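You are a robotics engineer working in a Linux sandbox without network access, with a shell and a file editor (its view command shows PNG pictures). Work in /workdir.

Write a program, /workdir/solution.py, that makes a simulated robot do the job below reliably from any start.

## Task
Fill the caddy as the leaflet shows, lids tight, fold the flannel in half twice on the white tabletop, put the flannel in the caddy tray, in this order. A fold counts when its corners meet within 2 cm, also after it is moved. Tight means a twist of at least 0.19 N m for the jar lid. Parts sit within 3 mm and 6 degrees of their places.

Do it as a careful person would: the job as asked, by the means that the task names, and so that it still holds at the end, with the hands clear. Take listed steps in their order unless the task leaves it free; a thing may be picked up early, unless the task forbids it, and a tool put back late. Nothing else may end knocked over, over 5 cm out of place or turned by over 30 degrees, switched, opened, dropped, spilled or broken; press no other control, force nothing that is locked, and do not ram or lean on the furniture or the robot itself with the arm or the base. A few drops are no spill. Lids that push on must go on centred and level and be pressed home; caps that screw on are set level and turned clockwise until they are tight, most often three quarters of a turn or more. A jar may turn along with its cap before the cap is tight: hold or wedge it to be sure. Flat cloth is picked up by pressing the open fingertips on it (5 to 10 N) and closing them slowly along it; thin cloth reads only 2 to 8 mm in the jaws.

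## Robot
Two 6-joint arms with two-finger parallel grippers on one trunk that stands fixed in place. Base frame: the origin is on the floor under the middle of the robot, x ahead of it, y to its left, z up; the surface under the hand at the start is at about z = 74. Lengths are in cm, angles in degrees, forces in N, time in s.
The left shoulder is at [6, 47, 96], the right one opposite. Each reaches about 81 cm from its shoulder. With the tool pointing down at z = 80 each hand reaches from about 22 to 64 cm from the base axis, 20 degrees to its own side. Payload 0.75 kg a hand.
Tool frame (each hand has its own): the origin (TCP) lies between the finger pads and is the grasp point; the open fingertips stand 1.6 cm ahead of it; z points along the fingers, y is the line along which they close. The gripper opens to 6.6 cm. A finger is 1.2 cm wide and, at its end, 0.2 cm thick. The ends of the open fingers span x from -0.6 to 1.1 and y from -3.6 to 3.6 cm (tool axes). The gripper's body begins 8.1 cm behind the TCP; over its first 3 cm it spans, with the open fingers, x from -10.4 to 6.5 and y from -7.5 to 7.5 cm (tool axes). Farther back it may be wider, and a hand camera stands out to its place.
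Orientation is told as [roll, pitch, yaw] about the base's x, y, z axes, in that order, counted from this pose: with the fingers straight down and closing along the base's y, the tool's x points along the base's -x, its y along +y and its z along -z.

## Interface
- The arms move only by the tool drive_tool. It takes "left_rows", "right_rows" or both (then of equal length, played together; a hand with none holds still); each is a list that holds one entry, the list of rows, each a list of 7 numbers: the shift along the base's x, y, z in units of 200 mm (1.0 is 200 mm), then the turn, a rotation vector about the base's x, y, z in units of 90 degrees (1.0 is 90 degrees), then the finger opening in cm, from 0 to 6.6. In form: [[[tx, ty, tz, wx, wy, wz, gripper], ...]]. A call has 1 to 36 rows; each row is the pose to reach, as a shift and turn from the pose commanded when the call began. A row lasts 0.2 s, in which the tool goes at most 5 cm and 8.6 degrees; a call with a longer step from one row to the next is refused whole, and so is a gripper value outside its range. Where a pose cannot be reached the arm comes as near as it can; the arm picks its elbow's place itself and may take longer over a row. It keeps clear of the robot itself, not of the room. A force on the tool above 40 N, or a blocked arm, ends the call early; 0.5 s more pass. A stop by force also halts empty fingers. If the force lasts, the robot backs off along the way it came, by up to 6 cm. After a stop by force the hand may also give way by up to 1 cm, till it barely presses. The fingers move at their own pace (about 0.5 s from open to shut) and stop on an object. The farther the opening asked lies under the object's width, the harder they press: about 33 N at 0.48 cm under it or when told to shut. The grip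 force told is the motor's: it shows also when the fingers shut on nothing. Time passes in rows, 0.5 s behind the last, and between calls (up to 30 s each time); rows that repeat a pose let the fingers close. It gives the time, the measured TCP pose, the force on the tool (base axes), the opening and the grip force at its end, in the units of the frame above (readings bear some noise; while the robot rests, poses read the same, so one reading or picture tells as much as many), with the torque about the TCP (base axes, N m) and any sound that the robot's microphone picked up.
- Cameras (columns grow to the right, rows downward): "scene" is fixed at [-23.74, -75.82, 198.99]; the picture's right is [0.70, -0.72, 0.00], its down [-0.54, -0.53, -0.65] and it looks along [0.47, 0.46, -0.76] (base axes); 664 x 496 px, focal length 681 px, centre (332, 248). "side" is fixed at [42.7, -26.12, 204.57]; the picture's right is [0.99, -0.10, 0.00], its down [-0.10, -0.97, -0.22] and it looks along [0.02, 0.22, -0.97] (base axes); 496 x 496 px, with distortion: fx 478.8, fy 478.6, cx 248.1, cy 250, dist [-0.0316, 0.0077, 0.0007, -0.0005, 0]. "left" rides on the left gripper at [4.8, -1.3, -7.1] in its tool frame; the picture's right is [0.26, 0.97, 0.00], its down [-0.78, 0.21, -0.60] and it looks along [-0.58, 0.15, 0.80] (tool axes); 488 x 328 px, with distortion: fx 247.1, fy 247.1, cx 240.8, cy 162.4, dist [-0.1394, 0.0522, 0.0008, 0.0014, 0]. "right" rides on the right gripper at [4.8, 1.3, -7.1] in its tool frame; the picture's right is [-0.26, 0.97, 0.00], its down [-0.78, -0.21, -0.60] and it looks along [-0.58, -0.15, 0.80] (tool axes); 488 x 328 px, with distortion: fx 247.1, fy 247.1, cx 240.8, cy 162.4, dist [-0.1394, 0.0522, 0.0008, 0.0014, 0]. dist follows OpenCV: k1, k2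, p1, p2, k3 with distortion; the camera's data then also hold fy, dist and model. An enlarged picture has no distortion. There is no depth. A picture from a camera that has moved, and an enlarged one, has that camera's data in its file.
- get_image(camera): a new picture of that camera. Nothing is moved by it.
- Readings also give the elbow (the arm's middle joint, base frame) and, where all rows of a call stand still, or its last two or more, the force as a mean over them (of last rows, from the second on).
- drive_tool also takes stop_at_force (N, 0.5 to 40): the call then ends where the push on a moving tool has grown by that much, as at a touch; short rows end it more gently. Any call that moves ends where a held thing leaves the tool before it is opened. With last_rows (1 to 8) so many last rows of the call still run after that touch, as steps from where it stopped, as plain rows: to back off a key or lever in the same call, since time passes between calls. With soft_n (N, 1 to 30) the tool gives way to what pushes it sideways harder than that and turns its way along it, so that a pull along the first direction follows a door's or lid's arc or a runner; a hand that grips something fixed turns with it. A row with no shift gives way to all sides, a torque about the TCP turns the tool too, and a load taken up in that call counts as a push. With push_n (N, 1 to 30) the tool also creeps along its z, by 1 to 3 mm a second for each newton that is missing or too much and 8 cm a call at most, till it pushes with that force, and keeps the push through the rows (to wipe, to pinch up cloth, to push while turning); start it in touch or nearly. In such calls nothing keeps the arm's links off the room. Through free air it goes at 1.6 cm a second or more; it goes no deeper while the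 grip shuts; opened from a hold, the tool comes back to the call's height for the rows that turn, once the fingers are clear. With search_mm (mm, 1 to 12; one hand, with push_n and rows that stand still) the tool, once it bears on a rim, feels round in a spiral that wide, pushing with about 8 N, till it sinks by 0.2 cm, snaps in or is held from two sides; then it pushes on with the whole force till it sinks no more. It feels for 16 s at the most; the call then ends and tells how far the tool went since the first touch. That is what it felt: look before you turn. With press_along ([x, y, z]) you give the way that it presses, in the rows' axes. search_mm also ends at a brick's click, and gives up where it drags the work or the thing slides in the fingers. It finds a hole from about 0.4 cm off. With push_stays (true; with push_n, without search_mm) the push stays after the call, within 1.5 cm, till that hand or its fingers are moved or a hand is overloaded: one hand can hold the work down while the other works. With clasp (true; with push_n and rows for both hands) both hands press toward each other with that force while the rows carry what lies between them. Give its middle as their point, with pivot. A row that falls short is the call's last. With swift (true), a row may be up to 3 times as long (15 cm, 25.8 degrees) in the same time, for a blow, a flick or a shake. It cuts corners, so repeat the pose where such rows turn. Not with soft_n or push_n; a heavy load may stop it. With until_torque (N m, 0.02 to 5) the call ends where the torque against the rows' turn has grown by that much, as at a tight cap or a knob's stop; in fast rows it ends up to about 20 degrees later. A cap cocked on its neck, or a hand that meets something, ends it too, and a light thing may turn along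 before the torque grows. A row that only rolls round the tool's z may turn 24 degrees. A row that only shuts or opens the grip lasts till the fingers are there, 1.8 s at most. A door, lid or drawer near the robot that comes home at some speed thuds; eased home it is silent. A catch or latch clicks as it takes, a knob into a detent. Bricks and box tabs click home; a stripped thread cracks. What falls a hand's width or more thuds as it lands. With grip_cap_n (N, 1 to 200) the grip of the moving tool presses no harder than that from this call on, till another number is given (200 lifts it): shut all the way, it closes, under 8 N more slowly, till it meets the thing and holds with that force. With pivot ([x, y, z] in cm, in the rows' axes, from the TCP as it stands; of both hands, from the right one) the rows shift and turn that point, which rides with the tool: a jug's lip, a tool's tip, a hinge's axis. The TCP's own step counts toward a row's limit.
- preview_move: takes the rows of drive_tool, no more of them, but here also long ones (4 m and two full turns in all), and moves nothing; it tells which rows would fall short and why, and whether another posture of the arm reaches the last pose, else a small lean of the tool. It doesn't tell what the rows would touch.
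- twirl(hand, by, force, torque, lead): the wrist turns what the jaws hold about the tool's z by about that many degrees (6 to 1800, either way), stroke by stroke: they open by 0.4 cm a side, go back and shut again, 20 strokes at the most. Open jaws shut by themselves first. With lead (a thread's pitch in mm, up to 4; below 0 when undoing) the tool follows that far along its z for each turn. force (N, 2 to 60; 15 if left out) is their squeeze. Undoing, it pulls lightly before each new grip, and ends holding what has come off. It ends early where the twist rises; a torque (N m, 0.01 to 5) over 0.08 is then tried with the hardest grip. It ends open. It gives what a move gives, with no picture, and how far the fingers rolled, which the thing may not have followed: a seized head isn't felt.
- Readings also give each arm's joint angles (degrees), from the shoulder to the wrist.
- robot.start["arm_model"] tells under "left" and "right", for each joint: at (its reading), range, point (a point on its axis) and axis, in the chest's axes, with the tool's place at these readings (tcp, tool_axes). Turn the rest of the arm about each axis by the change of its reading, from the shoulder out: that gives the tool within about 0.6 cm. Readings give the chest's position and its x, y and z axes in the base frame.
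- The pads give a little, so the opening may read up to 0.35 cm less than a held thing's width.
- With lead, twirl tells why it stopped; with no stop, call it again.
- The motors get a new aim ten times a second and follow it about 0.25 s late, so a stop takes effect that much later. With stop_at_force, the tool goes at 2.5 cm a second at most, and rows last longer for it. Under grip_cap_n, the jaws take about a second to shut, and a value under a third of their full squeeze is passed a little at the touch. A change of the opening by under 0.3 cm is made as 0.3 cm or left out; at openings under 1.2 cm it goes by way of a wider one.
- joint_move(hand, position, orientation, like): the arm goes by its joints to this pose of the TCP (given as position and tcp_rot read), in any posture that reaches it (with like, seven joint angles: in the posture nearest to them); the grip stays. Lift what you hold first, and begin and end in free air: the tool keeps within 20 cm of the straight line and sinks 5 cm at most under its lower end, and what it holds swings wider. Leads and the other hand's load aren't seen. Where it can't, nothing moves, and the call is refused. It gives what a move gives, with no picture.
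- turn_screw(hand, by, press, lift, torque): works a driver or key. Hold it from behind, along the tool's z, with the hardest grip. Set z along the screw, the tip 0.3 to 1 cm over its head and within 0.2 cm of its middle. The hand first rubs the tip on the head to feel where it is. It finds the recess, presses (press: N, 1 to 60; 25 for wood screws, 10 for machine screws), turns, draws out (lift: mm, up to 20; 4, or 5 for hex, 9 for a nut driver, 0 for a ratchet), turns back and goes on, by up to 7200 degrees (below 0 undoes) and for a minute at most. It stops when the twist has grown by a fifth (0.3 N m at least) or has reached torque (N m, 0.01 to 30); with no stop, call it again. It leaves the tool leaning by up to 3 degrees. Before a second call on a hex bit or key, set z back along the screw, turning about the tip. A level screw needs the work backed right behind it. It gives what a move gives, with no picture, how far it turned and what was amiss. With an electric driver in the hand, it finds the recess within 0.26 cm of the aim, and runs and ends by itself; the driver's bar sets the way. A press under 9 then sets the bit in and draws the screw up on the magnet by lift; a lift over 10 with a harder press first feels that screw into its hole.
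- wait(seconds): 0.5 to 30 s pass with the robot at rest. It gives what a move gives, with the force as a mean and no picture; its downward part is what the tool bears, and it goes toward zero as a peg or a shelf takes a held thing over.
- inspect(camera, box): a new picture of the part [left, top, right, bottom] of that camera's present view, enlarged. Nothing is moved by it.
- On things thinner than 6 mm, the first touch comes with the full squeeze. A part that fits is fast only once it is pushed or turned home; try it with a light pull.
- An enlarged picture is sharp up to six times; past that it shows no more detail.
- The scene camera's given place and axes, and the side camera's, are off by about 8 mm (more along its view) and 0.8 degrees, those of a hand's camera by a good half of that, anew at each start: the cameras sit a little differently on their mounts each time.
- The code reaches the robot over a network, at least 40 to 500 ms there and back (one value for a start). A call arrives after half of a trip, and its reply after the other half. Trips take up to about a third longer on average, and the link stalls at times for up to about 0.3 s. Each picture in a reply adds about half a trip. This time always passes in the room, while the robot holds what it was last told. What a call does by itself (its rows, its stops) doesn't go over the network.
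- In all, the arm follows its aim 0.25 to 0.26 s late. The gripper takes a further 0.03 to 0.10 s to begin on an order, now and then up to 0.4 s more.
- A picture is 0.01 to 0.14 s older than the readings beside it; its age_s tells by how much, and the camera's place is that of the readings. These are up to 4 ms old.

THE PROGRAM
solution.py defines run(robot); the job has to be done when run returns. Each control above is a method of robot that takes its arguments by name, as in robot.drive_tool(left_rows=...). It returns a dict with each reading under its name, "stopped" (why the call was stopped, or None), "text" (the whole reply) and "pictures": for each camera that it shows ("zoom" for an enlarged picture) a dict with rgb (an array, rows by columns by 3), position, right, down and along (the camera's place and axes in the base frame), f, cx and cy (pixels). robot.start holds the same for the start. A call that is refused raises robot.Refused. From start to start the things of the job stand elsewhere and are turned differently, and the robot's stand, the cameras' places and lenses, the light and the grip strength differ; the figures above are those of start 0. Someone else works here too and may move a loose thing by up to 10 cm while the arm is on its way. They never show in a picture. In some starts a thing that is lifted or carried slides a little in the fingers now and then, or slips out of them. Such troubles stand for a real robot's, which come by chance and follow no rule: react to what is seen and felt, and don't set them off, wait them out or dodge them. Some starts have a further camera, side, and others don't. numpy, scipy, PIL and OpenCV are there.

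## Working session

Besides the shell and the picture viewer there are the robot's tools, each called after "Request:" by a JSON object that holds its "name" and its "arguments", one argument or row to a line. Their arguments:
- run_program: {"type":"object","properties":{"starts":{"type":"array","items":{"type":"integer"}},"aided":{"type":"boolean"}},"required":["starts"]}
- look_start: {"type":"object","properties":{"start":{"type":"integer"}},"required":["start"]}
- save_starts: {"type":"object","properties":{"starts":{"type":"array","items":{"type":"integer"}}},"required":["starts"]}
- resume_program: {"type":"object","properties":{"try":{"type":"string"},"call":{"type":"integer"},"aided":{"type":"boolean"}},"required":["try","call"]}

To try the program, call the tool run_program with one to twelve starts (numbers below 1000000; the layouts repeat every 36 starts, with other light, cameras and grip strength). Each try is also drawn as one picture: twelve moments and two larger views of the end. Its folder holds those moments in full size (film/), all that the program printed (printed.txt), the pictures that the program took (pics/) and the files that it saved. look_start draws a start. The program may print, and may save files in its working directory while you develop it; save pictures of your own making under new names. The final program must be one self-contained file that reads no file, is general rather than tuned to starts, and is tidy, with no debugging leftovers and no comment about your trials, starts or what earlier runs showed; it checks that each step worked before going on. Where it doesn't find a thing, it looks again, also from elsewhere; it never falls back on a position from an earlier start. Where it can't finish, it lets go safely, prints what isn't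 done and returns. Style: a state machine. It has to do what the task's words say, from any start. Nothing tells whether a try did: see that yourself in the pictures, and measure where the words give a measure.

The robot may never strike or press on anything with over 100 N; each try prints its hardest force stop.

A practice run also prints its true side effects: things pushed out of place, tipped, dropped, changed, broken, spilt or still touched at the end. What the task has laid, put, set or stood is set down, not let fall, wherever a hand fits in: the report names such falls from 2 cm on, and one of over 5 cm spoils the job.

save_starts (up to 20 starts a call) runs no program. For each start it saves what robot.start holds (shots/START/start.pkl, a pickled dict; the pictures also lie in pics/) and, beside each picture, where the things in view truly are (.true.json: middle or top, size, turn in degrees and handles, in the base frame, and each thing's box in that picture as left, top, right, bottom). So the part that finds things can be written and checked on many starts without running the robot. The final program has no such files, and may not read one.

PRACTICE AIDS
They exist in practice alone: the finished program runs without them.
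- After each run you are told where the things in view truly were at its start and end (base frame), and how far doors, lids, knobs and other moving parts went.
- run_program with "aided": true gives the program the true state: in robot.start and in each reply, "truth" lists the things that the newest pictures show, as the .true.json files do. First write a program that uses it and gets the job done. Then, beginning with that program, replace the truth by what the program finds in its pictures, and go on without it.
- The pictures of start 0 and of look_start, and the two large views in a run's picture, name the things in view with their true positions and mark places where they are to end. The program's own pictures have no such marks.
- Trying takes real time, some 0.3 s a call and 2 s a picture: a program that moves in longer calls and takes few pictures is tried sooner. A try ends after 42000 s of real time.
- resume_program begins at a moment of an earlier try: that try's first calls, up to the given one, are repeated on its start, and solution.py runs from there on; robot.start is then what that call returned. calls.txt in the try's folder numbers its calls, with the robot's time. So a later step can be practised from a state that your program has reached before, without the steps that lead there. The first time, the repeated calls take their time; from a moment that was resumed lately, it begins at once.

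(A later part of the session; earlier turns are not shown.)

```bash
cd /workdir; cat src/30_view.py src/35_caddy.py src/37_parts.py
```

```text
# ---------------------------------------------------------------- pictures

# Ranges of log(red/green), log(blue/green) and brightness, with the tabletop as white.
ANY = (-9.0, 9.0)
MATERIALS = {
    "walnut": ((0.14, 0.65), (-0.60, -0.04), (0.08, 0.58)),
    "light": ((-0.15, 0.17), (-0.35, 0.15), (0.26, 9.0)),
    "table": ((-0.14, 0.14), (-0.18, 0.16), (0.36, 9.0)),
    "white": ((-0.12, 0.12), (-0.12, 0.14), (0.50, 9.0)),
    "grey": ((-0.14, 0.14), (-0.16, 0.16), (0.18, 0.95)),
    "shade": ((-0.14, 0.14), (-0.16, 0.16), (0.20, 9.0)),
    "black": ((-0.30, 0.25), (-0.30, 0.35), (-9.0, 0.27)),
    "teal": ((-9.0, -0.40), (-0.22, 0.30), ANY),
    "blue": ((-9.0, -0.18), (0.38, 9.0), ANY),
    "red": ((0.70, 9.0), (-0.45, 0.35), ANY),
    "yellow": ((-0.05, 0.55), (-9.0, -0.80), (0.25, 9.0)),
    "beech": ((0.10, 0.40), (-0.78, -0.24), (0.42, 9.0)),
    "purple": ((0.14, 0.80), (0.22, 1.10), ANY),
}


def given_pose(picture):
    u, _, v = np.linalg.svd(np.stack([picture["right"], picture["down"], picture["along"]], 1))
    return frame(u @ v, picture["position"])


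def sample(image, uv):
    """Bilinear lookup at pixel coordinates of any shape; zero outside the picture."""
    flat = np.asarray(uv, np.float32).reshape(-1, 2)
    grid = np.resize(flat, (len(flat) // 1024 + 1, 1024, 2)) if len(flat) else np.zeros((1, 1, 2), np.float32)
    values = cv2.remap(image, grid[..., 0], grid[..., 1], cv2.INTER_LINEAR)
    return values.reshape(-1, *image.shape[2:])[:len(flat)].reshape(uv.shape[:-1] + image.shape[2:])


def white_of(rgb):
    """The colour of the tabletop: the common colour among the bright, unclipped pixels."""
    pixels = cv2.GaussianBlur(rgb.astype(np.float32), (0, 0), 1.5)[::3, ::3].reshape(-1, 3)
    pixels = pixels[(pixels.max(1) < 245) & (pixels.min(1) > 10)]
    pixels = pixels[pixels.min(1) >= np.percentile(pixels.min(1), 88)]
    blueness = pixels[:, 2] / pixels[:, 0]
    return np.median((pixels / pixels[:, 1:2])[blueness >= np.percentile(blueness, 40)], axis=0)


class View:
    """A white-balanced picture with its camera's lens and pose."""

    def __init__(self, picture, pose, white):
        self.pose = pose
        self.focal = np.array([picture["f"], picture.get("fy", picture["f"])])
        self.centre = np.array([picture["cx"], picture["cy"]]) - 0.5
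        self.dist = np.array(picture.get("dist", np.zeros(5)), float)
        image = cv2.GaussianBlur(picture["rgb"].astype(np.float32), (0, 0), 0.7) / white.astype(np.float32)
        self.image = image / max(float(np.percentile(image[..., 1], 92)), 100.0)
        self.size = np.array(image.shape[1::-1])
        logs = np.log(cv2.GaussianBlur(self.image, (0, 0), 0.7) + 0.03)
        self.features = (logs[..., 0] - logs[..., 1], logs[..., 2] - logs[..., 1], self.image[..., 1])
        self.clear = np.ones(image.shape[:2], np.float32)
        self.maps = {}

    @property
    def eye(self):
        return self.pose[:3, 3]

    def material(self, name):
        """For each pixel, how well (0 to 1) its colour fits the material."""
        if name not in self.maps:
            fit = np.ones_like(self.clear)
            for feature, (low, high) in zip(self.features, MATERIALS[name]):
                fit *= np.clip(np.minimum(feature - low, high - feature) / 0.08 + 0.5, 0, 1)
            if name == "shade":
                fit *= np.clip(self.dimness() / 0.1 - 1.0, 0, 1)
            self.maps[name] = fit
        return self.maps[name]

    def dimness(self):
        """By what share each pixel is darker than the tabletop around it."""
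        span = int(np.clip(7.0 * self.focal[0] / max(self.eye[2] - TABLE_Z, 5.0), 15, 250))
        green = self.image[..., 1]
        return 1 - green / (cv2.morphologyEx(green, cv2.MORPH_CLOSE, np.ones((span, span), np.uint8)) + 1e-3)

    def image_of(self, local):
        """Pixel coordinates of points given in the camera's own frame."""
        flat = local[..., :2] / np.maximum(local[..., 2:], 0.3)
        if self.dist.any():
            k1, k2, p1, p2, _ = self.dist
            x, y = flat[..., 0], flat[..., 1]
            r2 = np.minimum(x * x + y * y, 2.5)
            radial = 1 + r2 * (k1 + r2 * k2)
            flat = np.stack([x * radial + 2 * p1 * x * y + p2 * (r2 + 2 * x * x),
                             y * radial + p1 * (r2 + 2 * y * y) + 2 * p2 * x * y], -1)
        return flat * self.focal + self.centre

    def project(self, points):
        return self.image_of(carry(inverse(self.pose), points))

    def rays(self, uv):
        """Unit directions, in the base frame, through pixels."""
        flat = ((np.asarray(uv, float) - self.centre) / self.focal).reshape(-1, 1, 2)
        if self.dist.any() and len(flat):
            flat = cv2.undistortPoints(flat, np.eye(3), self.dist)
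        flat = flat.reshape(*np.shape(uv)[:-1], 2)
        return unit(np.concatenate([flat, np.ones_like(flat[..., :1])], -1) @ self.pose[:3, :3].T)

    def on_level(self, uv, z):
        rays = self.rays(uv)
        return self.eye + rays * ((z - self.eye[2]) / np.minimum(rays[..., 2:], -1e-3))

    def hide(self, points, margin=2):
        """Rule out the pixels covered by the convex hull of the points."""
        local = carry(inverse(self.pose), points)
        local = local[local[:, 2] > 0.5]
        if len(local) > 2:
            corners = local[cv2.convexHull((local[:, :2] / local[:, 2:]).astype(np.float32), returnPoints=False)[:, 0]]
            border = np.linspace(corners, np.roll(corners, -1, axis=0), 8, axis=1).reshape(-1, 3)
            outline = np.round(np.clip(self.image_of(border), -3000, 3000)).astype(np.int32)
            cv2.fillPoly(self.clear, [outline], 0)
            cv2.polylines(self.clear, [outline], True, 0, 2 * margin)


# Points on a model's edges, the way each edge runs and faces, and the materials on its two sides.
Edges = namedtuple("Edges", "points along outward inner outer")
Matches = namedtuple("Matches", "view points targets normals expected")


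def edge_pixels(view, pose, edges):
    """Where the edges lie in the picture, and their normals there."""
    uv, ahead, aside = (view.project(carry(pose, edges.points + step))
                        for step in (0, 0.02 * edges.along, 0.02 * edges.outward))
    normals = unit(ahead - uv)[:, ::-1] * [1, -1]
    return uv, normals * np.sign(((aside - uv) * normals).sum(1, keepdims=True))


def side_fit(view, names, others, uv):
    """How well the pixels fit each edge's material; for a background, how badly the other side's."""
    fit = np.ones(uv.shape[:-1], np.float32)
    for name, other in set(zip(names, others)):
        rows = (names == name) & (others == other)
        if name:
            fit[rows] = sample(view.material(name), uv[rows])
        elif other not in ("white", "grey"):
            fit[rows] = 1 - sample(view.material(other), uv[rows])
    return fit * sample(view.clear, uv)


def match_edges(view, pose, edges, reach):
    """Search across each edge, up to reach pixels, for the change between its two materials."""
    uv, normals = edge_pixels(view, pose, edges)
    offsets = np.arange(-reach - 3, reach + 3.1, 0.5)
    line = uv[:, None] + offsets[:, None] * normals[:, None]
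    colours = sample(view.image, line)
    change = length(colours[:, 8:-4] - colours[:, 4:-8])
    fit = (side_fit(view, edges.inner, edges.outer, line[:, :-12])
           * side_fit(view, edges.outer, edges.inner, line[:, 12:]))
    brighter = 1 * (edges.inner == "white") - 1 * (edges.outer == "white")
    fit *= (colours[:, 4:-8, 1] - colours[:, 8:-4, 1]) * brighter[:, None] >= 0
    offsets = offsets[6:-6]
    peaks = np.zeros(change.shape, bool)
    peaks[:, 1:-1] = (change[:, 1:-1] >= change[:, :-2]) & (change[:, 1:-1] > change[:, 2:])
    strength = change * fit * peaks
    score = (np.minimum(strength, 0.15) + 0.1 * strength) * np.exp(-0.5 * (offsets / reach) ** 2)
    rows, best = np.arange(len(uv)), np.clip(score.argmax(1), 1, len(offsets) - 2)
    a, b, c = (change[rows, best + k] for k in (-1, 0, 1))
    found = offsets[best] + 0.5 * np.clip(0.5 * (a - c) / np.minimum(a - 2 * b + c, -1e-6), -1, 1)
    visible = sample(view.clear, line[:, len(line[0]) // 2 + np.array([-6, 6])]).min(1) > 0.9
    good = (strength[rows, best] > 0.035) & visible
    return Matches(view, edges.points[good], (uv + found[:, None] * normals)[good], normals[good],
                   int(visible.sum()))


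def misses(matches, pose):
    """Distances, in pixels, from the model's edges to those found."""
    return ((matches.view.project(carry(pose, matches.points)) - matches.targets) * matches.normals).sum(1)


def best_shift(view, pose, edges, reach):
    """The shift in pixels, up to reach, at which the edges fit the picture best."""
    uv, normals = edge_pixels(view, pose, edges)
    steps = np.linspace(-reach, reach, 31)
    shifts = np.stack(np.meshgrid(steps, steps), -1).reshape(-1, 2)
    gap = max(3.0, reach / 10)
    inner = side_fit(view, edges.inner, edges.outer, (uv - gap * normals)[:, None] + shifts)
    outer = side_fit(view, edges.outer, edges.inner, (uv + gap * normals)[:, None] + shifts)
    step = length(np.subtract(*(sample(view.image, (uv + side * gap * normals)[:, None] + shifts) for side in (-1, 1))))
    return shifts[(inner * outer * np.minimum(step, 0.25)).sum(0).argmax()]


Fit = namedtuple("Fit", "pose values spread information support count")


def fit_model(views, edges_of, pose_of, spread, reaches=(8, 5, 3, 2), values=None):
    """Fit a model's edges to pictures.

    pose_of(values) is the model's pose; each value is zero give or take its
    spread. support is the share of the edges in sight that were found in place.
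    """
    spread = np.asarray(spread, float)
    values = np.zeros(len(spread)) if values is None else np.array(values, float)
    for reach in reaches:
        pose = pose_of(values)
        found = [match_edges(view, pose, edges_of(view, pose), reach) for view in views]
        width = max(0.6, reach / 4)
        for _ in range(4):
            miss, *moved = (np.concatenate([misses(m, pose_of(values + step)) for m in found])
                            for step in np.vstack([0 * spread, 1e-3 * np.eye(len(spread))]))
            slopes = (np.array(moved) - miss).T / 1e-3
            weights = 1 / (1 + (miss / width) ** 2) / (1.0 + width) ** 2
            information = slopes.T @ (slopes * weights[:, None])
            total = information + np.diag(spread ** -2.0)
            values = values - np.linalg.solve(total, slopes.T @ (weights * miss) + values / spread ** 2)
    count = int((np.abs(miss) < 1.2).sum())
    return Fit(pose_of(values), values, np.sqrt(np.diag(np.linalg.inv(total))), information,
               count / max(1, sum(m.expected for m in found)), count)
# ---------------------------------------------------------------- the caddy

# In the caddy's own frame: origin under its middle, y from the holes toward the tray.
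CADDY_HALF = np.array([10.2, 14.8])
CADDY_TOP = 2.96
CADDY_FLOOR = 0.95
TRAY_MIDDLE = np.array([0.0, 4.6])
TRAY_HALF = 9.39
HOLES = {"jar": (-6.4, -10.0, 2.65), "bottle": (0.8, -12.0, 1.65),
         "loupe": (7.4, -12.0, 1.54), "brush": (4.0, -7.0, 0.84)}


def circle(count):
    angles = np.linspace(0, 2 * math.pi, count, endpoint=False)
    return np.stack([np.cos(angles), np.sin(angles)], 1)


def rectangle(half, count):
    """Points along a rectangle's sides, with their outward normals."""
    normals = np.repeat(circle(4).round(), count, axis=0)
    slide = np.tile(np.linspace(-0.93, 0.93, count), 4)[:, None]
    return (normals + slide * normals[:, ::-1]) * half, normals


def with_height(flat, z):
    return np.concatenate([flat, np.broadcast_to(np.asarray(z, float)[..., None], flat.shape[:-1] + (1,))], -1)


def caddy_edges(view, pose):
    """The edges between wood and tabletop or felt that this camera can see."""
    eye = carry(inverse(pose), view.eye)
    dense = 2 if eye[2] < 26 else 1
    rim, normals = rectangle(CADDY_HALF, 28 * dense)
    turned_away = ((eye[:2] - rim) * normals).sum(1) < 0
    pieces = [(with_height(rim, CADDY_TOP)[turned_away], normals[turned_away])]
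    rim, normals = rectangle(TRAY_HALF, 28 * dense)
    hollows = [(TRAY_MIDDLE, rim, -normals, lambda d: np.abs(d).max(1) < TRAY_HALF - 0.15)]
    for x, y, radius in HOLES.values():
        ring = circle(round(18 * radius * dense))
        hollows.append((np.array([x, y]), ring * radius, -ring, lambda d, r=radius: length(d) < r - 0.15))
    for middle, rim, normals, inside in hollows:
        for z, other in ((CADDY_TOP, CADDY_FLOOR), (CADDY_FLOOR, CADDY_TOP)):
            through = eye[:2] + (middle + rim - eye[:2]) * (other - eye[2]) / (z - eye[2])
            seen = inside(through - middle)
            pieces.append((with_height(middle + rim, z)[seen], normals[seen]))
    points, normals = (np.vstack(column) for column in zip(*pieces))
    outward = with_height(normals, 0.0)
    return Edges(points, np.cross(UP, outward), outward,
                 np.full(len(points), "walnut"), np.full(len(points), "light"))


def table_pose(x, y, yaw):
    """Pose of a thing that stands on the table; yaw in degrees."""
    return frame(rot_z(math.radians(yaw)), (x, y, TABLE_Z))


def table_values(pose):
    return np.array([pose[0, 3], pose[1, 3], math.degrees(heading(pose[:3, 0]))])


def table_grid(step, low=(12.0, -60.0), high=(80.0, 70.0)):
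    """Points on the tabletop's plane; rows go with y and columns with x."""
    xs, ys = (np.arange(a, b, step) for a, b in zip(low, high))
    return with_height(np.stack(np.meshgrid(xs, ys), -1), TABLE_Z)


def search_caddy(view):
    """The likeliest pose of the caddy in a picture of the table, and a score up to 1."""
    step = 0.6
    grid = table_grid(step)
    uv = view.project(grid + 2.5 * UP)
    wood, light = (sample(view.material(name) * view.clear, uv) for name in ("walnut", "light"))
    cells = np.arange(-35, 36) * step
    around = np.stack(np.meshgrid(cells, cells), -1)
    found = []
    for yaw in range(0, 360, 4):
        local = around @ rot_z(math.radians(yaw))[:2, :2]
        outside = (np.abs(local) - CADDY_HALF).max(-1)
        off_tray = np.abs(local - TRAY_MIDDLE).max(-1) - TRAY_HALF
        solid = (outside < 0) & (off_tray > -0.2)
        for x, y, radius in HOLES.values():
            solid &= length(local - (x, y)) > radius
        on_deck = local[..., 1] < TRAY_MIDDLE[1] - TRAY_HALF
        score = 1.0
        for colour, zone in ((wood, solid & on_deck), (wood, solid & ~on_deck), (light, off_tray < -1.2),
                             (light, (outside > 1.0) & (outside < 3.0))):
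            score = score * cv2.filter2D(colour, -1, (zone / zone.sum()).astype(np.float32),
                                         borderType=cv2.BORDER_CONSTANT).clip(0.02, 1)
        row, column = np.unravel_index(score.argmax(), score.shape)
        found.append((float(score[row, column]), table_pose(*grid[row, column, :2], yaw)))
    return max(found, key=lambda entry: entry[0])


def sight_caddy(view, pose, doubt):
    """The caddy's full pose as this picture shows it, given a guess off by up to doubt degrees."""
    reaches = (3, 2)
    if doubt > 0.5:
        shift = best_shift(view, pose, caddy_edges(view, pose), view.focal[0] * math.radians(doubt))
        aimed = np.degrees(shift / view.focal)
        pose = view.pose @ nudge([0, 0, 0, -aimed[1], aimed[0], 0]) @ inverse(view.pose) @ pose
        reaches = (14, 10, 7, 4, 3, 2, 2)
    return fit_model([view], caddy_edges, lambda v: pose @ nudge(v), [2, 2, 2, 4, 4, 6], reaches)
# ---------------------------------------------------------------- the loose parts

class Part:
    """A round part, described from the middle of its foot upward.

    Each entry of the profile is a radius, a height and the material of the
    surface up to the next entry (None where its look varies). The fingertips
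    hold it at the height hold, where the jaws read width.
    """

    def __init__(self, name, colour, hold, width, *profile):
        self.name, self.colour, self.hold, self.width = name, colour, hold, width
        self.radii, self.heights = np.array([entry[:2] for entry in profile], float).T
        self.heights += 1e-3 * np.arange(len(profile))
        self.materials = np.array([entry[2] or "?" for entry in profile[:-1]] + [""])
        self.radius, self.top = self.radii.max(), self.heights.max()
        levels = np.linspace(0, len(profile) - 1, 4 * len(profile) - 3)
        rings = {(round(np.interp(k, range(len(profile)), self.radii), 1),
                  round(2 * np.interp(k, range(len(profile)), self.heights)) / 2) for k in levels}
        self.skin = np.vstack([with_height(circle(round(5 * r) + 4) * r, min(z, self.top)) for r, z in sorted(rings)])
        self.outline = np.vstack([with_height(circle(10) * 1.06 * r, z)
                                  for r, z in zip(self.radii, self.heights) if r > 0.5])

    def first_hit(self, eye, points):
        """For rays from the eye: where they meet the part (1 is at the point), and what material."""
        rise, way = np.diff(self.heights), (points - eye)[:, None]
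        slope = np.diff(self.radii) / rise
        r0, r1 = self.radii[:-1] + slope * (eye[2] - self.heights[:-1]), slope * way[..., 2]
        a, b = (way[..., :2] ** 2).sum(-1) - r1 ** 2, way[..., :2] @ eye[:2] - r0 * r1
        square = b * b - a * (eye[:2] @ eye[:2] - r0 ** 2)
        far = (np.multiply.outer([-1, 1], np.sqrt(np.maximum(square, 0))) - b) / np.where(a == 0, 1e-9, a)
        share = (eye[2] + far * way[..., 2] - self.heights[:-1]) / rise
        far = np.where((square >= 0) & (share >= 0) & (share <= 1), far, np.inf).min(0)
        return far.min(1), self.materials[np.where(np.isfinite(far.min(1)), far.argmin(1), -1)]

    def contours(self, eye):
        """Points, with their tangents, on the profile's circles and on the outlines of its walls."""
        points, along = [], []
        for k, (r, z) in enumerate(zip(self.radii, self.heights)):
            if r > 0.2:
                ring = circle(round(16 * r) + 16)
                points.append(with_height(ring * r, z))
                along.append(np.cross(UP, with_height(ring, 0.0)))
            if k and abs(z - self.heights[k - 1]) > 0.4:
                slope = (r - self.radii[k - 1]) / (z - self.heights[k - 1])
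                cosine = (r + slope * (eye[2] - z)) / max(length(eye[:2]), 1e-6)
                for side in (-1, 1) if abs(cosine) < 1 else ():
                    out = toward(heading(eye) + side * math.acos(cosine))
                    ends = out * self.radii[k - 1:k + 1, None] + UP * self.heights[k - 1:k + 1, None]
                    line = np.linspace(*ends, round(3 * length(ends[1] - ends[0])) + 3)[1:-1]
                    points.append(line)
                    along.append(np.tile(unit(ends[1] - ends[0]), (len(line), 1)))
        return np.vstack(points), np.vstack(along)

    def edges(self, view, pose):
        """The part's edges that this camera can see."""
        eye = carry(inverse(pose), view.eye)
        points, along = self.contours(eye)
        across, distance = unit(np.cross(along, points - eye)), length(points - eye)
        pixel = across * (distance / view.focal[0])[:, None]
        (inner, outer), further = ([self.first_hit(eye, points + side * step * pixel)[1] for side in (-1, 1)]
                                   for step in (0.2, 1.2))
        keep = (((self.first_hit(eye, points)[0] - 1) * distance > -0.1) & (inner != outer)
                & (inner == further[0]) & (outer == further[1]) & (inner != "?") & (outer != "?"))
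        swap = inner == ""
        return Edges(points[keep], along[keep], np.where(swap[:, None], -across, across)[keep],
                     np.where(swap, outer, inner)[keep], np.where(swap, inner, outer)[keep])


JAR = Part("jar", "shade", 2.8, 5.2,
           (0, 0, "grey"), (2.52, 0, "grey"), (2.6, 0.1, "grey"), (2.6, 4.35, "white"), (2.42, 4.6, "grey"),
           (2.42, 5.6, "white"), (2.17, 5.6, "grey"), (2.17, 0.3, "grey"), (0, 0.3, None))
SIEVE = Part("sieve", "red", 3.8, 1.36,
             (0, 0, "red"), (1.85, 0, "red"), (1.93, 1.4, "red"), (1.8, 1.47, "red"), (0.3, 0.3, "red"),
             (0.3, 3.45, "red"), (0.68, 3.45, "red"), (0.68, 4.6, "red"), (0.58, 4.7, "red"), (0, 4.7, None))
LID = Part("lid", "teal", 0.35, 5.6,
           (0, 0, "teal"), (2.8, 0, "teal"), (2.8, 1.4, "teal"), (2.7, 1.5, "teal"), (0, 1.5, None))
BOTTLE = Part("bottle", "blue", 4.6, 3.2,
              (0, 0, "blue"), (1.5, 0, "blue"), (1.6, 0.12, "blue"), (1.6, 2.9, None), (1.6, 5.9, "blue"),
              (1.6, 6.9, "blue"), (1.48, 7.25, "blue"), (1.15, 7.55, "blue"), (0.8, 7.6, "light"),
              (0.8, 8.3, "light"), (0.3, 8.3, "light"), (0.24, 9.0, "light"), (0, 9.0, None))
CAP = Part("cap", "yellow", 0.45, 2.2,
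           (0, 0, "yellow"), (1.1, 0, "yellow"), (1.1, 1.78, "yellow"), (0.98, 1.9, "yellow"), (0, 1.9, None))
LOUPE = Part("loupe", "black", 3.2, 4.1,
             (0, 0, "black"), (1.5, 0, "black"), (1.5, 1.75, None), (1.5, 2.25, "black"), (1.52, 2.4, "black"),
             (2.05, 4.3, "black"), (2.0, 4.4, "black"), (1.85, 4.4, None), (0, 1.0, None))
BRUSH = Part("brush", "beech", 3.4, 1.6,
             (0, 0, "beech"), (0.7, 0, "beech"), (0.8, 0.15, "beech"), (0.8, 5.4, "beech"), (0.68, 5.85, None),
             (0.66, 7.15, "black"), (0.82, 9.0, "black"), (0, 9.1, None))
PARTS = (JAR, SIEVE, LID, BOTTLE, CAP, LOUPE, BRUSH)


def colour_blobs(view, part):
    """Pixel positions of patches that have the part's colour and about its size, the largest first."""
    mask = (view.material(part.colour) * view.clear > 0.5).astype(np.uint8)
    mask = cv2.morphologyEx(mask, cv2.MORPH_CLOSE, np.ones((3, 3), np.uint8))
    _, _, stats, middles = cv2.connectedComponentsWithStats(mask)
    places = view.on_level(middles[1:], TABLE_Z + part.top / 2)
    areas = stats[1:, cv2.CC_STAT_AREA] * (length(places - view.eye) / view.focal[0]) ** 2
    whole = part.radius * (2 * part.top + math.pi * part.radius)
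    return [places[k] for k in np.argsort(-areas) if 0.02 * whole < areas[k] < 2.5 * whole]


def fit_standing(view, part, place, doubt):
    """Fit the upright part near a place that is off by up to doubt cm."""
    pose = frame(None, place)
    reach = view.focal[0] * doubt / length(place + part.top / 2 * UP - view.eye)
    if reach > 8:
        middle = place + part.top / 2 * UP
        shift = best_shift(view, pose, part.edges(view, pose), reach)
        pose = shifted(pose, view.on_level(view.project(middle) + shift, middle[2]) - middle)
    reaches = [r for r in (12, 8, 5) if r < reach / 2] + [4, 3, 2]
    return fit_model([view], part.edges, lambda v: shifted(pose, v), [1.0, 1.0, 0.12], reaches)


def convinces(fit, part):
    """Whether enough of the part's edges were found; shadows easily pass for the white jar's."""
    return fit.support > (0.58 if part is JAR else 0.42) and fit.count >= (60 if part is JAR else 15)


def merit(fit):
    return fit.support * fit.count ** 0.5
```

```bash
cd /workdir; cat src/40_eyes.py src/50_bench.py src/55_scout.py
```

```text
# ---------------------------------------------------------------- cameras and calibration

# Sections of a finger from its tip backward: z, lowest and highest x, thickness along y (tool axes).
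FINGER = np.array([(1.6, -0.6, 0.62, 0.25), (-3.2, -1.0, 1.65, 2.4), (-4.3, -1.5, 2.2, 3.4), (-6.4, -1.5, 2.2, 4.2)])


def finger_points(width):
    """Corners of the fingers' convex pieces, in the tool frame."""
    return [np.array([(x, side * (width / 2 + y), z) for z, low, high, thick in FINGER[k:k + 2]
                      for x in (low, high) for y in (0, thick)])
            for side in (-1, 1) for k in range(len(FINGER) - 1)]


Sighting = namedtuple("Sighting", "camera q relative weight stand")


class Eyes:
    """Takes pictures, and keeps arms, cameras and caddy in one common frame."""

    ARM_SPREAD = np.array([1.2, 0.5, 0.5, 2.5, 2.5, 2.5, 0.35, 0.35, 0.4, 0.35, 0.35, 0.35])

    def __init__(self, rig):
        self.rig = rig
        pictures = rig.robot.start["pictures"]
        self.arms = {arm.side: arm for arm in rig.arms}
        self.lenses = {name: View(picture, given_pose(picture), np.ones(3)) for name, picture in pictures.items()}
        self.white = {name: white_of(picture["rgb"]) for name, picture in pictures.items()}
        self.fixed = {name: given_pose(pictures[name]) for name in pictures if name not in self.arms}
        self.errors = np.zeros(24)
        self.sightings = []
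        self.stands = []

    @property
    def caddy(self):
        return table_pose(*self.stands[-1])

    def camera_pose(self, camera):
        arm = self.arms.get(camera)
        return arm.pose @ arm.mount if arm else self.fixed[camera]

    def look(self, camera, at=None, radius=0.0):
        """A new picture; given a point and a radius, enlarged to show that ball."""
        box = None if at is None else self.box(camera, at, radius)
        if box:
            picture = self.rig.robot.inspect(camera=camera, box=box)["pictures"]["zoom"]
        else:
            picture = self.rig.robot.get_image(camera=camera)["pictures"][camera]
        arm = self.arms.get(camera)
        if arm:
            arm.q = arm.kin.backward(given_pose(picture) @ inverse(arm.given_mount))
        view = View(picture, self.camera_pose(camera), self.white[camera])
        if arm:
            for finger in finger_points(arm.width):
                view.hide(carry(arm.pose, finger))
        return view

    def box(self, camera, at, radius):
        lens = self.lenses[camera]
        local = carry(inverse(self.camera_pose(camera)), at)
        half = max(lens.focal[0] * radius / max(local[2], 1.0), lens.size[1] / 12)
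        if half > 0.45 * lens.size[1]:
            return None
        middle = np.clip(lens.image_of(local), half, lens.size - half)
        return [int(v) for v in (*(middle - half), *(middle + half))]

    def note(self, arm, view, fit):
        """Keep what a hand's picture of the caddy tells about the arm."""
        noise = np.linalg.inv(fit.information + 1e-2 * np.eye(6)) + np.diag([0.02] * 3 + [0.04] * 3) ** 2
        self.sightings.append(Sighting(arm.side, arm.q.copy(), inverse(view.pose) @ fit.pose,
                                       np.linalg.cholesky(np.linalg.inv(noise)).T, len(self.stands) - 1))

    def residuals(self, values, sightings):
        result = []
        for seen in sightings:
            arm = self.arms[seen.camera]
            errors = values[:12] if arm is self.rig.left else values[12:24]
            camera = arm.kin.forward(seen.q + np.radians(errors[:6])) @ arm.given_mount @ nudge(errors[6:])
            off = inverse(camera @ seen.relative) @ table_pose(*values[24 + 3 * seen.stand:][:3])
            result.append(seen.weight @ np.append(off[:3, 3], np.degrees(cv2.Rodrigues(off[:3, :3])[0])))
        return np.array(result)

    def adjust(self):
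        """Fit joint zeros, camera mounts and the caddy's stands to all sightings."""
        first = np.concatenate([self.errors, *self.stands])
        middle = np.where(np.arange(len(first)) < 24, 0.0, first)
        spread = np.concatenate([self.ARM_SPREAD, self.ARM_SPREAD, [3.0, 3.0, 6.0] * len(self.stands)])

        def cost(values):
            off = self.residuals(values, self.sightings)
            off = off / (1 + (length(off)[:, None] / 4) ** 2) ** 0.25
            return np.append(off, (values - middle) / spread)

        values = least_squares(cost, first, x_scale=spread, max_nfev=12).x
        self.errors, self.stands = values[:24], list(values[24:].reshape(-1, 3))
        for arm, errors in zip(self.rig.arms, self.errors.reshape(2, 12)):
            arm.zero, arm.mount = np.radians(errors[:6]), arm.given_mount @ nudge(errors[6:])
        return length(self.residuals(values, self.sightings))


def aim_camera(arm, rotation, target, distance, ahead=0.25):
    """The hand's pose at which its camera sees the target ahead of the fingertips."""
    sight = rotation @ arm.mount[:3, :3] @ unit(np.array([0.0, -ahead, 1.0]))
    return frame(rotation, target - distance * sight - rotation @ arm.mount[:3, 3])


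def calibration_poses(arm, caddy, count):
    """Poses that show the caddy to the hand's camera and differ as much as can be."""
    target, poses = carry(caddy, [0.0, -3.0, 2.0]), []
    outward = arm.bearing(target)
    near = arm.side == "right"
    for yaw in np.radians(np.arange(-100, 101, 20)) + outward:
        for lean in np.radians([0, 15, 30] if near else [0, 15, 30, 45]):
            for way in np.radians([-120, -60, 0, 60, 120] if lean else [0]) + outward:
                for distance in (22, 28, 36) if near else (30, 40, 50, 60):
                    pose = aim_camera(arm, hand_rotation(yaw, lean, way), target, distance)
                    x, y, z = pose[:3, 3] - TABLE_Z * UP
                    q = arm.joints_for(pose)
                    if (arm.reaches(pose, 40) and 15 < z < 32 and 20 < x < 44 + 0.3 * z and abs(q[3]) < 0.8
                            and abs(q[5]) < 2.2 and pose[2, 0] > -0.2):
                        poses.append((q * [0.5, 1, 1, 2, 2, 1], pose))
    joints = np.array([q for q, _ in poses])
    chosen = [int(length(joints - joints.mean(0)).argmin())]
    while len(chosen) < count:
        chosen.append(int(length(joints[:, None] - joints[chosen]).min(1).argmax()))
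    return [poses[k][1] for k in chosen[:1] + sorted(chosen[1:], key=lambda k: joints[k, 5])]
# ---------------------------------------------------------------- what stands where

# Where each part's foot belongs, in the caddy's frame.
SEATS = {part: np.array([*HOLES[hole][:2], CADDY_FLOOR + rise]) for part, hole, rise in (
    (JAR, "jar", 0.0), (SIEVE, "jar", 0.3), (LID, "jar", 4.3), (BOTTLE, "bottle", 0.0),
    (CAP, "bottle", 7.55), (LOUPE, "loupe", 0.0), (BRUSH, "brush", 0.0))}

# The gripper's body and its camera as boxes (tool axes): lowest x, highest x, half width, front z.
HAND_BOXES = ((-10.4, 6.5, 7.5, -8.1), (2.5, 6.8, 3.7, -6.0))
HAND_CORNERS = np.array([(x, side * y, z) for x, y, z in ((-10.4, 4, -8.1), (6.8, 4, -6), (-3, 7.5, -8.1),
                                                         (3, 7.5, -8.1), (0, 4, 1.6)) for side in (-1, 1)])
PLATFORM_EDGE, PLATFORM_TOP = 17.5, 84.0


def hand_gap(points, width):
    """How far the hand, open that wide, stays from points given in its own frame."""
    x, y, z = points[:, 0], np.abs(points[:, 1]), points[:, 2]
    low, high, thick = (np.interp(-z, -FINGER[:, 0], FINGER[:, k]) for k in (1, 2, 3))
    boxes = ((low, high, width / 2 + thick, FINGER[0, 0]), *HAND_BOXES)
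    return min(np.max([a - x, x - b, y - half, z - front], axis=0).min(initial=9.0) for a, b, half, front in boxes)


class Bench:
    """The parts' places, and a map of where the tabletop is bare or covered by the flannel."""

    STEP = 0.4

    def __init__(self, eyes):
        self.eyes = eyes
        self.loose = {}
        self.seated = []
        self.grid = table_grid(self.STEP)
        self.bare = np.zeros(self.grid.shape[:2], bool)
        self.cloth = np.zeros(self.grid.shape[:2], bool)
        self.sharpness = np.zeros(self.grid.shape[:2])
        self.far = np.array([58.0, 62.0])

    def seat(self, part):
        return carry(self.eyes.caddy, SEATS[part])

    def standing(self, but=()):
        """Each known part with the place of its foot."""
        places = {**self.loose, **{part: self.seat(part) for part in self.seated}}
        return {part: place for part, place in places.items() if part not in but}

    def hide_parts(self, view, but=()):
        for part, place in self.standing(but).items():
            view.hide(part.outline + place)

    def obstacles(self, but=(), caddy=True):
        rim = with_height(rectangle(CADDY_HALF, 30)[0], CADDY_TOP if caddy else -9.0)
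        return np.vstack([carry(self.eyes.caddy, rim)]
                         + [part.skin + place for part, place in self.standing(but).items()])

    def room_gap(self, pose):
        """How far the hand stays inside the space above the things, and clear of the robot's platform."""
        x, y, z = carry(pose, HAND_CORNERS).T
        return min((self.far[0] + 0.3 * (z - TABLE_Z) - x).min() + 1.0, (self.far[1] - y).min() + 1.0,
                   np.maximum(x - PLATFORM_EDGE, z - PLATFORM_TOP).min())

    def chart(self, view):
        """Enter what a picture shows of the tabletop, where it shows it best."""
        uv = view.project(self.grid)
        sight = self.grid - view.eye
        sharpness = ((sample(view.clear, uv) > 0.99) * (unit(sight) @ view.pose[:3, 2] > 0.6)
                     * np.abs(sight[..., 2]) / length(sight) ** 2)
        better = sharpness > self.sharpness
        self.bare[better] = sample(view.material("table"), uv)[better] > 0.5
        self.cloth[better] = sample(view.material("purple"), uv)[better] > 0.5
        self.sharpness[better] = sharpness[better]

    def detect(self, view, part):
        """The best fit of a loose, upright part anywhere in the picture, or None."""
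        fits = []
        for place in [p for p in colour_blobs(view, part)
                      if self.may_stand_at(p) and angle_between(view.eye - p, UP) < 52][:5]:
            fit = fit_standing(view, part, at_height(place, TABLE_Z), 1.0 + part.top / 5)
            if convinces(fit, part) and self.may_stand_at(fit.pose[:3, 3]):
                fits.append(fit)
        return max(fits, key=merit, default=None)

    def may_stand_at(self, place):
        in_caddy = np.all(np.abs(carry(inverse(self.eyes.caddy), place)[:2]) < CADDY_HALF)
        return 18.0 < place[0] < 72.0 and -45.0 < place[1] < 68.0 and not in_caddy

    def put(self, part, place):
        self.loose[part] = at_height(place, TABLE_Z)
        self.far = np.maximum(self.far, place[:2] + [part.radius + 2.0, 8.0])

    def free_spots(self, part):
        """Places where the part could stand within both hands' reach, the handiest first."""
        size = 2 * math.ceil((part.radius + 0.6) / self.STEP) + 1
        disc = cv2.getStructuringElement(cv2.MORPH_ELLIPSE, (size, size))
        bare = cv2.morphologyEx(self.bare.astype(np.uint8), cv2.MORPH_CLOSE, np.ones((3, 3), np.uint8))
        on_bare, on_top = (cv2.erode(mask, disc)[::3, ::3] > 0 for mask in (bare, bare | self.cloth))
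        spots = self.grid[::3, ::3]
        reach = np.max([length((spots - arm.kin.shoulder)[..., :2]) for arm in self.eyes.rig.arms], axis=0)
        cost = np.maximum(reach, 54.0) + 0.05 * reach + 12.0 * ~on_bare + np.maximum(26.0 - spots[..., 0], 0)
        for other, place in self.standing([part]).items():
            cost += 3.0 * np.maximum(5.0 + other.radius + part.radius / 2 - length((spots - place)[..., :2]), 0)
        off_caddy = (np.abs(carry(inverse(self.eyes.caddy), spots)[..., :2]) - CADDY_HALF).max(-1)
        usable = on_top & (reach < 64.0) & (off_caddy > part.radius + 2.5)
        return spots[usable][np.argsort(cost[usable])]
# ---------------------------------------------------------------- looking for things

class Scout:
    """Moves the cameras about to calibrate the arms and to find caddy and parts."""

    TRAVEL_Z = TABLE_Z + 14.5

    def __init__(self, rig, eyes, bench):
        self.rig, self.eyes, self.bench = rig, eyes, bench

    def travel(self, arm, goal, level=TRAVEL_Z, grip=None, pace=4.0):
        """Go to a pose, passing over the things with the TCP no lower than that level."""
        ends = [shifted(pose, max(level - pose[2, 3], 0) * UP) for pose in (arm.pose, goal)]
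        goals = ends[:1] * bool(arm.place[2] < level - 0.5) + ends[1:] + [goal] * bool(goal[2, 3] < level)
        self.rig.move(arm, *goals, pace=pace, grip=grip)

    def park(self, arm):
        """Take a hand out of the other one's way."""
        place = np.array([30.0, 42.0, 102.0] if arm is self.rig.left else [28.0, -50.0, 102.0])
        if length(arm.place - place) > 3 and arm.place[1] * np.sign(place[1]) < 32:
            self.travel(arm, frame(hand_rotation(arm.bearing(place)), place), pace=4.5)

    def overlook(self, arm, x, y, height=28.0):
        """A picture of the table around a point, from as near above it as the arm gets."""
        yaw = math.radians(-15 if arm is self.rig.left else 15)
        target = np.array([x, y, TABLE_Z])
        for lean in np.radians([0, 10, 20, 30, 40]):
            pose = aim_camera(arm, hand_rotation(yaw, lean, arm.bearing(target)), target, height + 8.0, 0.36)
            if arm.reaches(pose, 36) and self.bench.room_gap(pose) > 0:
                break
        else:
            return None
        if abs(y) < 25 or y * arm.kin.shoulder[1] < 0:
            self.park(self.rig.other(arm))
        self.travel(arm, pose, pace=4.5)
        return self.eyes.look(arm.side)

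    def update(self, view, best):
        """Enter the parts that the picture shows better than best ({part: merit}) tells."""
        for part in PARTS:
            fit = None if part in self.bench.seated else self.bench.detect(view, part)
            if fit and merit(fit) > best.get(part, 0):
                best[part] = merit(fit)
                self.bench.put(part, fit.pose[:3, 3])

    def survey(self, wanted=PARTS):
        """Look over the table until the wanted parts are found, and chart it anew."""
        left, right = self.rig.arms
        self.bench.sharpness[:] = 0
        best = {}
        lookouts = [(right, 27, -5), (right, 42, -5), (left, 27, 18), (left, 30, 42), (left, 41, 36), (left, 53, 33),
                    (left, 50, 50), (left, 36, 54), (left, 24, 34), (left, 48, 18), (left, 60, 42), (right, 28, -25),
                    (right, 54, -15)]
        for count, (arm, x, y) in enumerate(lookouts):
            if count >= 6 and all(part in best for part in wanted):
                break
            view = self.overlook(arm, x, y)
            if view:
                self.bench.chart(view)
                self.update(view, best)
                dbg('survey', arm.side, x, y, {p.name: round(m, 1) for p, m in best.items()})  #dbg
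        missing = [part.name for part in wanted if part not in best]
        if missing:
            raise Trouble("not found: " + ", ".join(missing))

    def locate(self, arm, part):
        """Look from above where the part was last seen; failing that, everywhere."""
        best = {}
        view = self.overlook(arm, *self.bench.loose[part][:2], 20.0) if part in self.bench.loose else None
        if view:
            self.update(view, best)
        if part not in best:
            self.survey([part])

    def caddy_view(self, view, doubt):
        """The fit of the caddy near its last known stand, or None."""
        self.bench.hide_parts(view)
        fit = sight_caddy(view, self.eyes.caddy, doubt)
        dbg('caddy_view', doubt, fit.support, fit.count, fit.values, fit.spread)  #dbg
        return fit if fit.support > 0.5 and fit.count > 35 else None

    def find_caddy(self):
        """Search for the caddy anywhere on the right hand's side of the table."""
        arm = self.rig.right
        near = [tuple(self.eyes.caddy[:2, 3])] if self.eyes.stands else []
        self.eyes.stands.append(np.array([45.0, -28.0, 0.0]))
        for x, y in near + [(42, -28), (50, -22), (36, -36), (52, -36), (34, -18)]:
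            view = self.overlook(arm, x, y, 32.0)
            if view:
                score, pose = search_caddy(view)
                self.eyes.stands[-1] = table_values(pose)
                fit = self.caddy_view(view, 4.0)
                dbg('find_caddy', x, y, score, table_values(pose))  #dbg
                if fit:
                    self.eyes.stands[-1] = table_values(fit.pose)
                    return
        raise Trouble("the caddy is not in sight")
```

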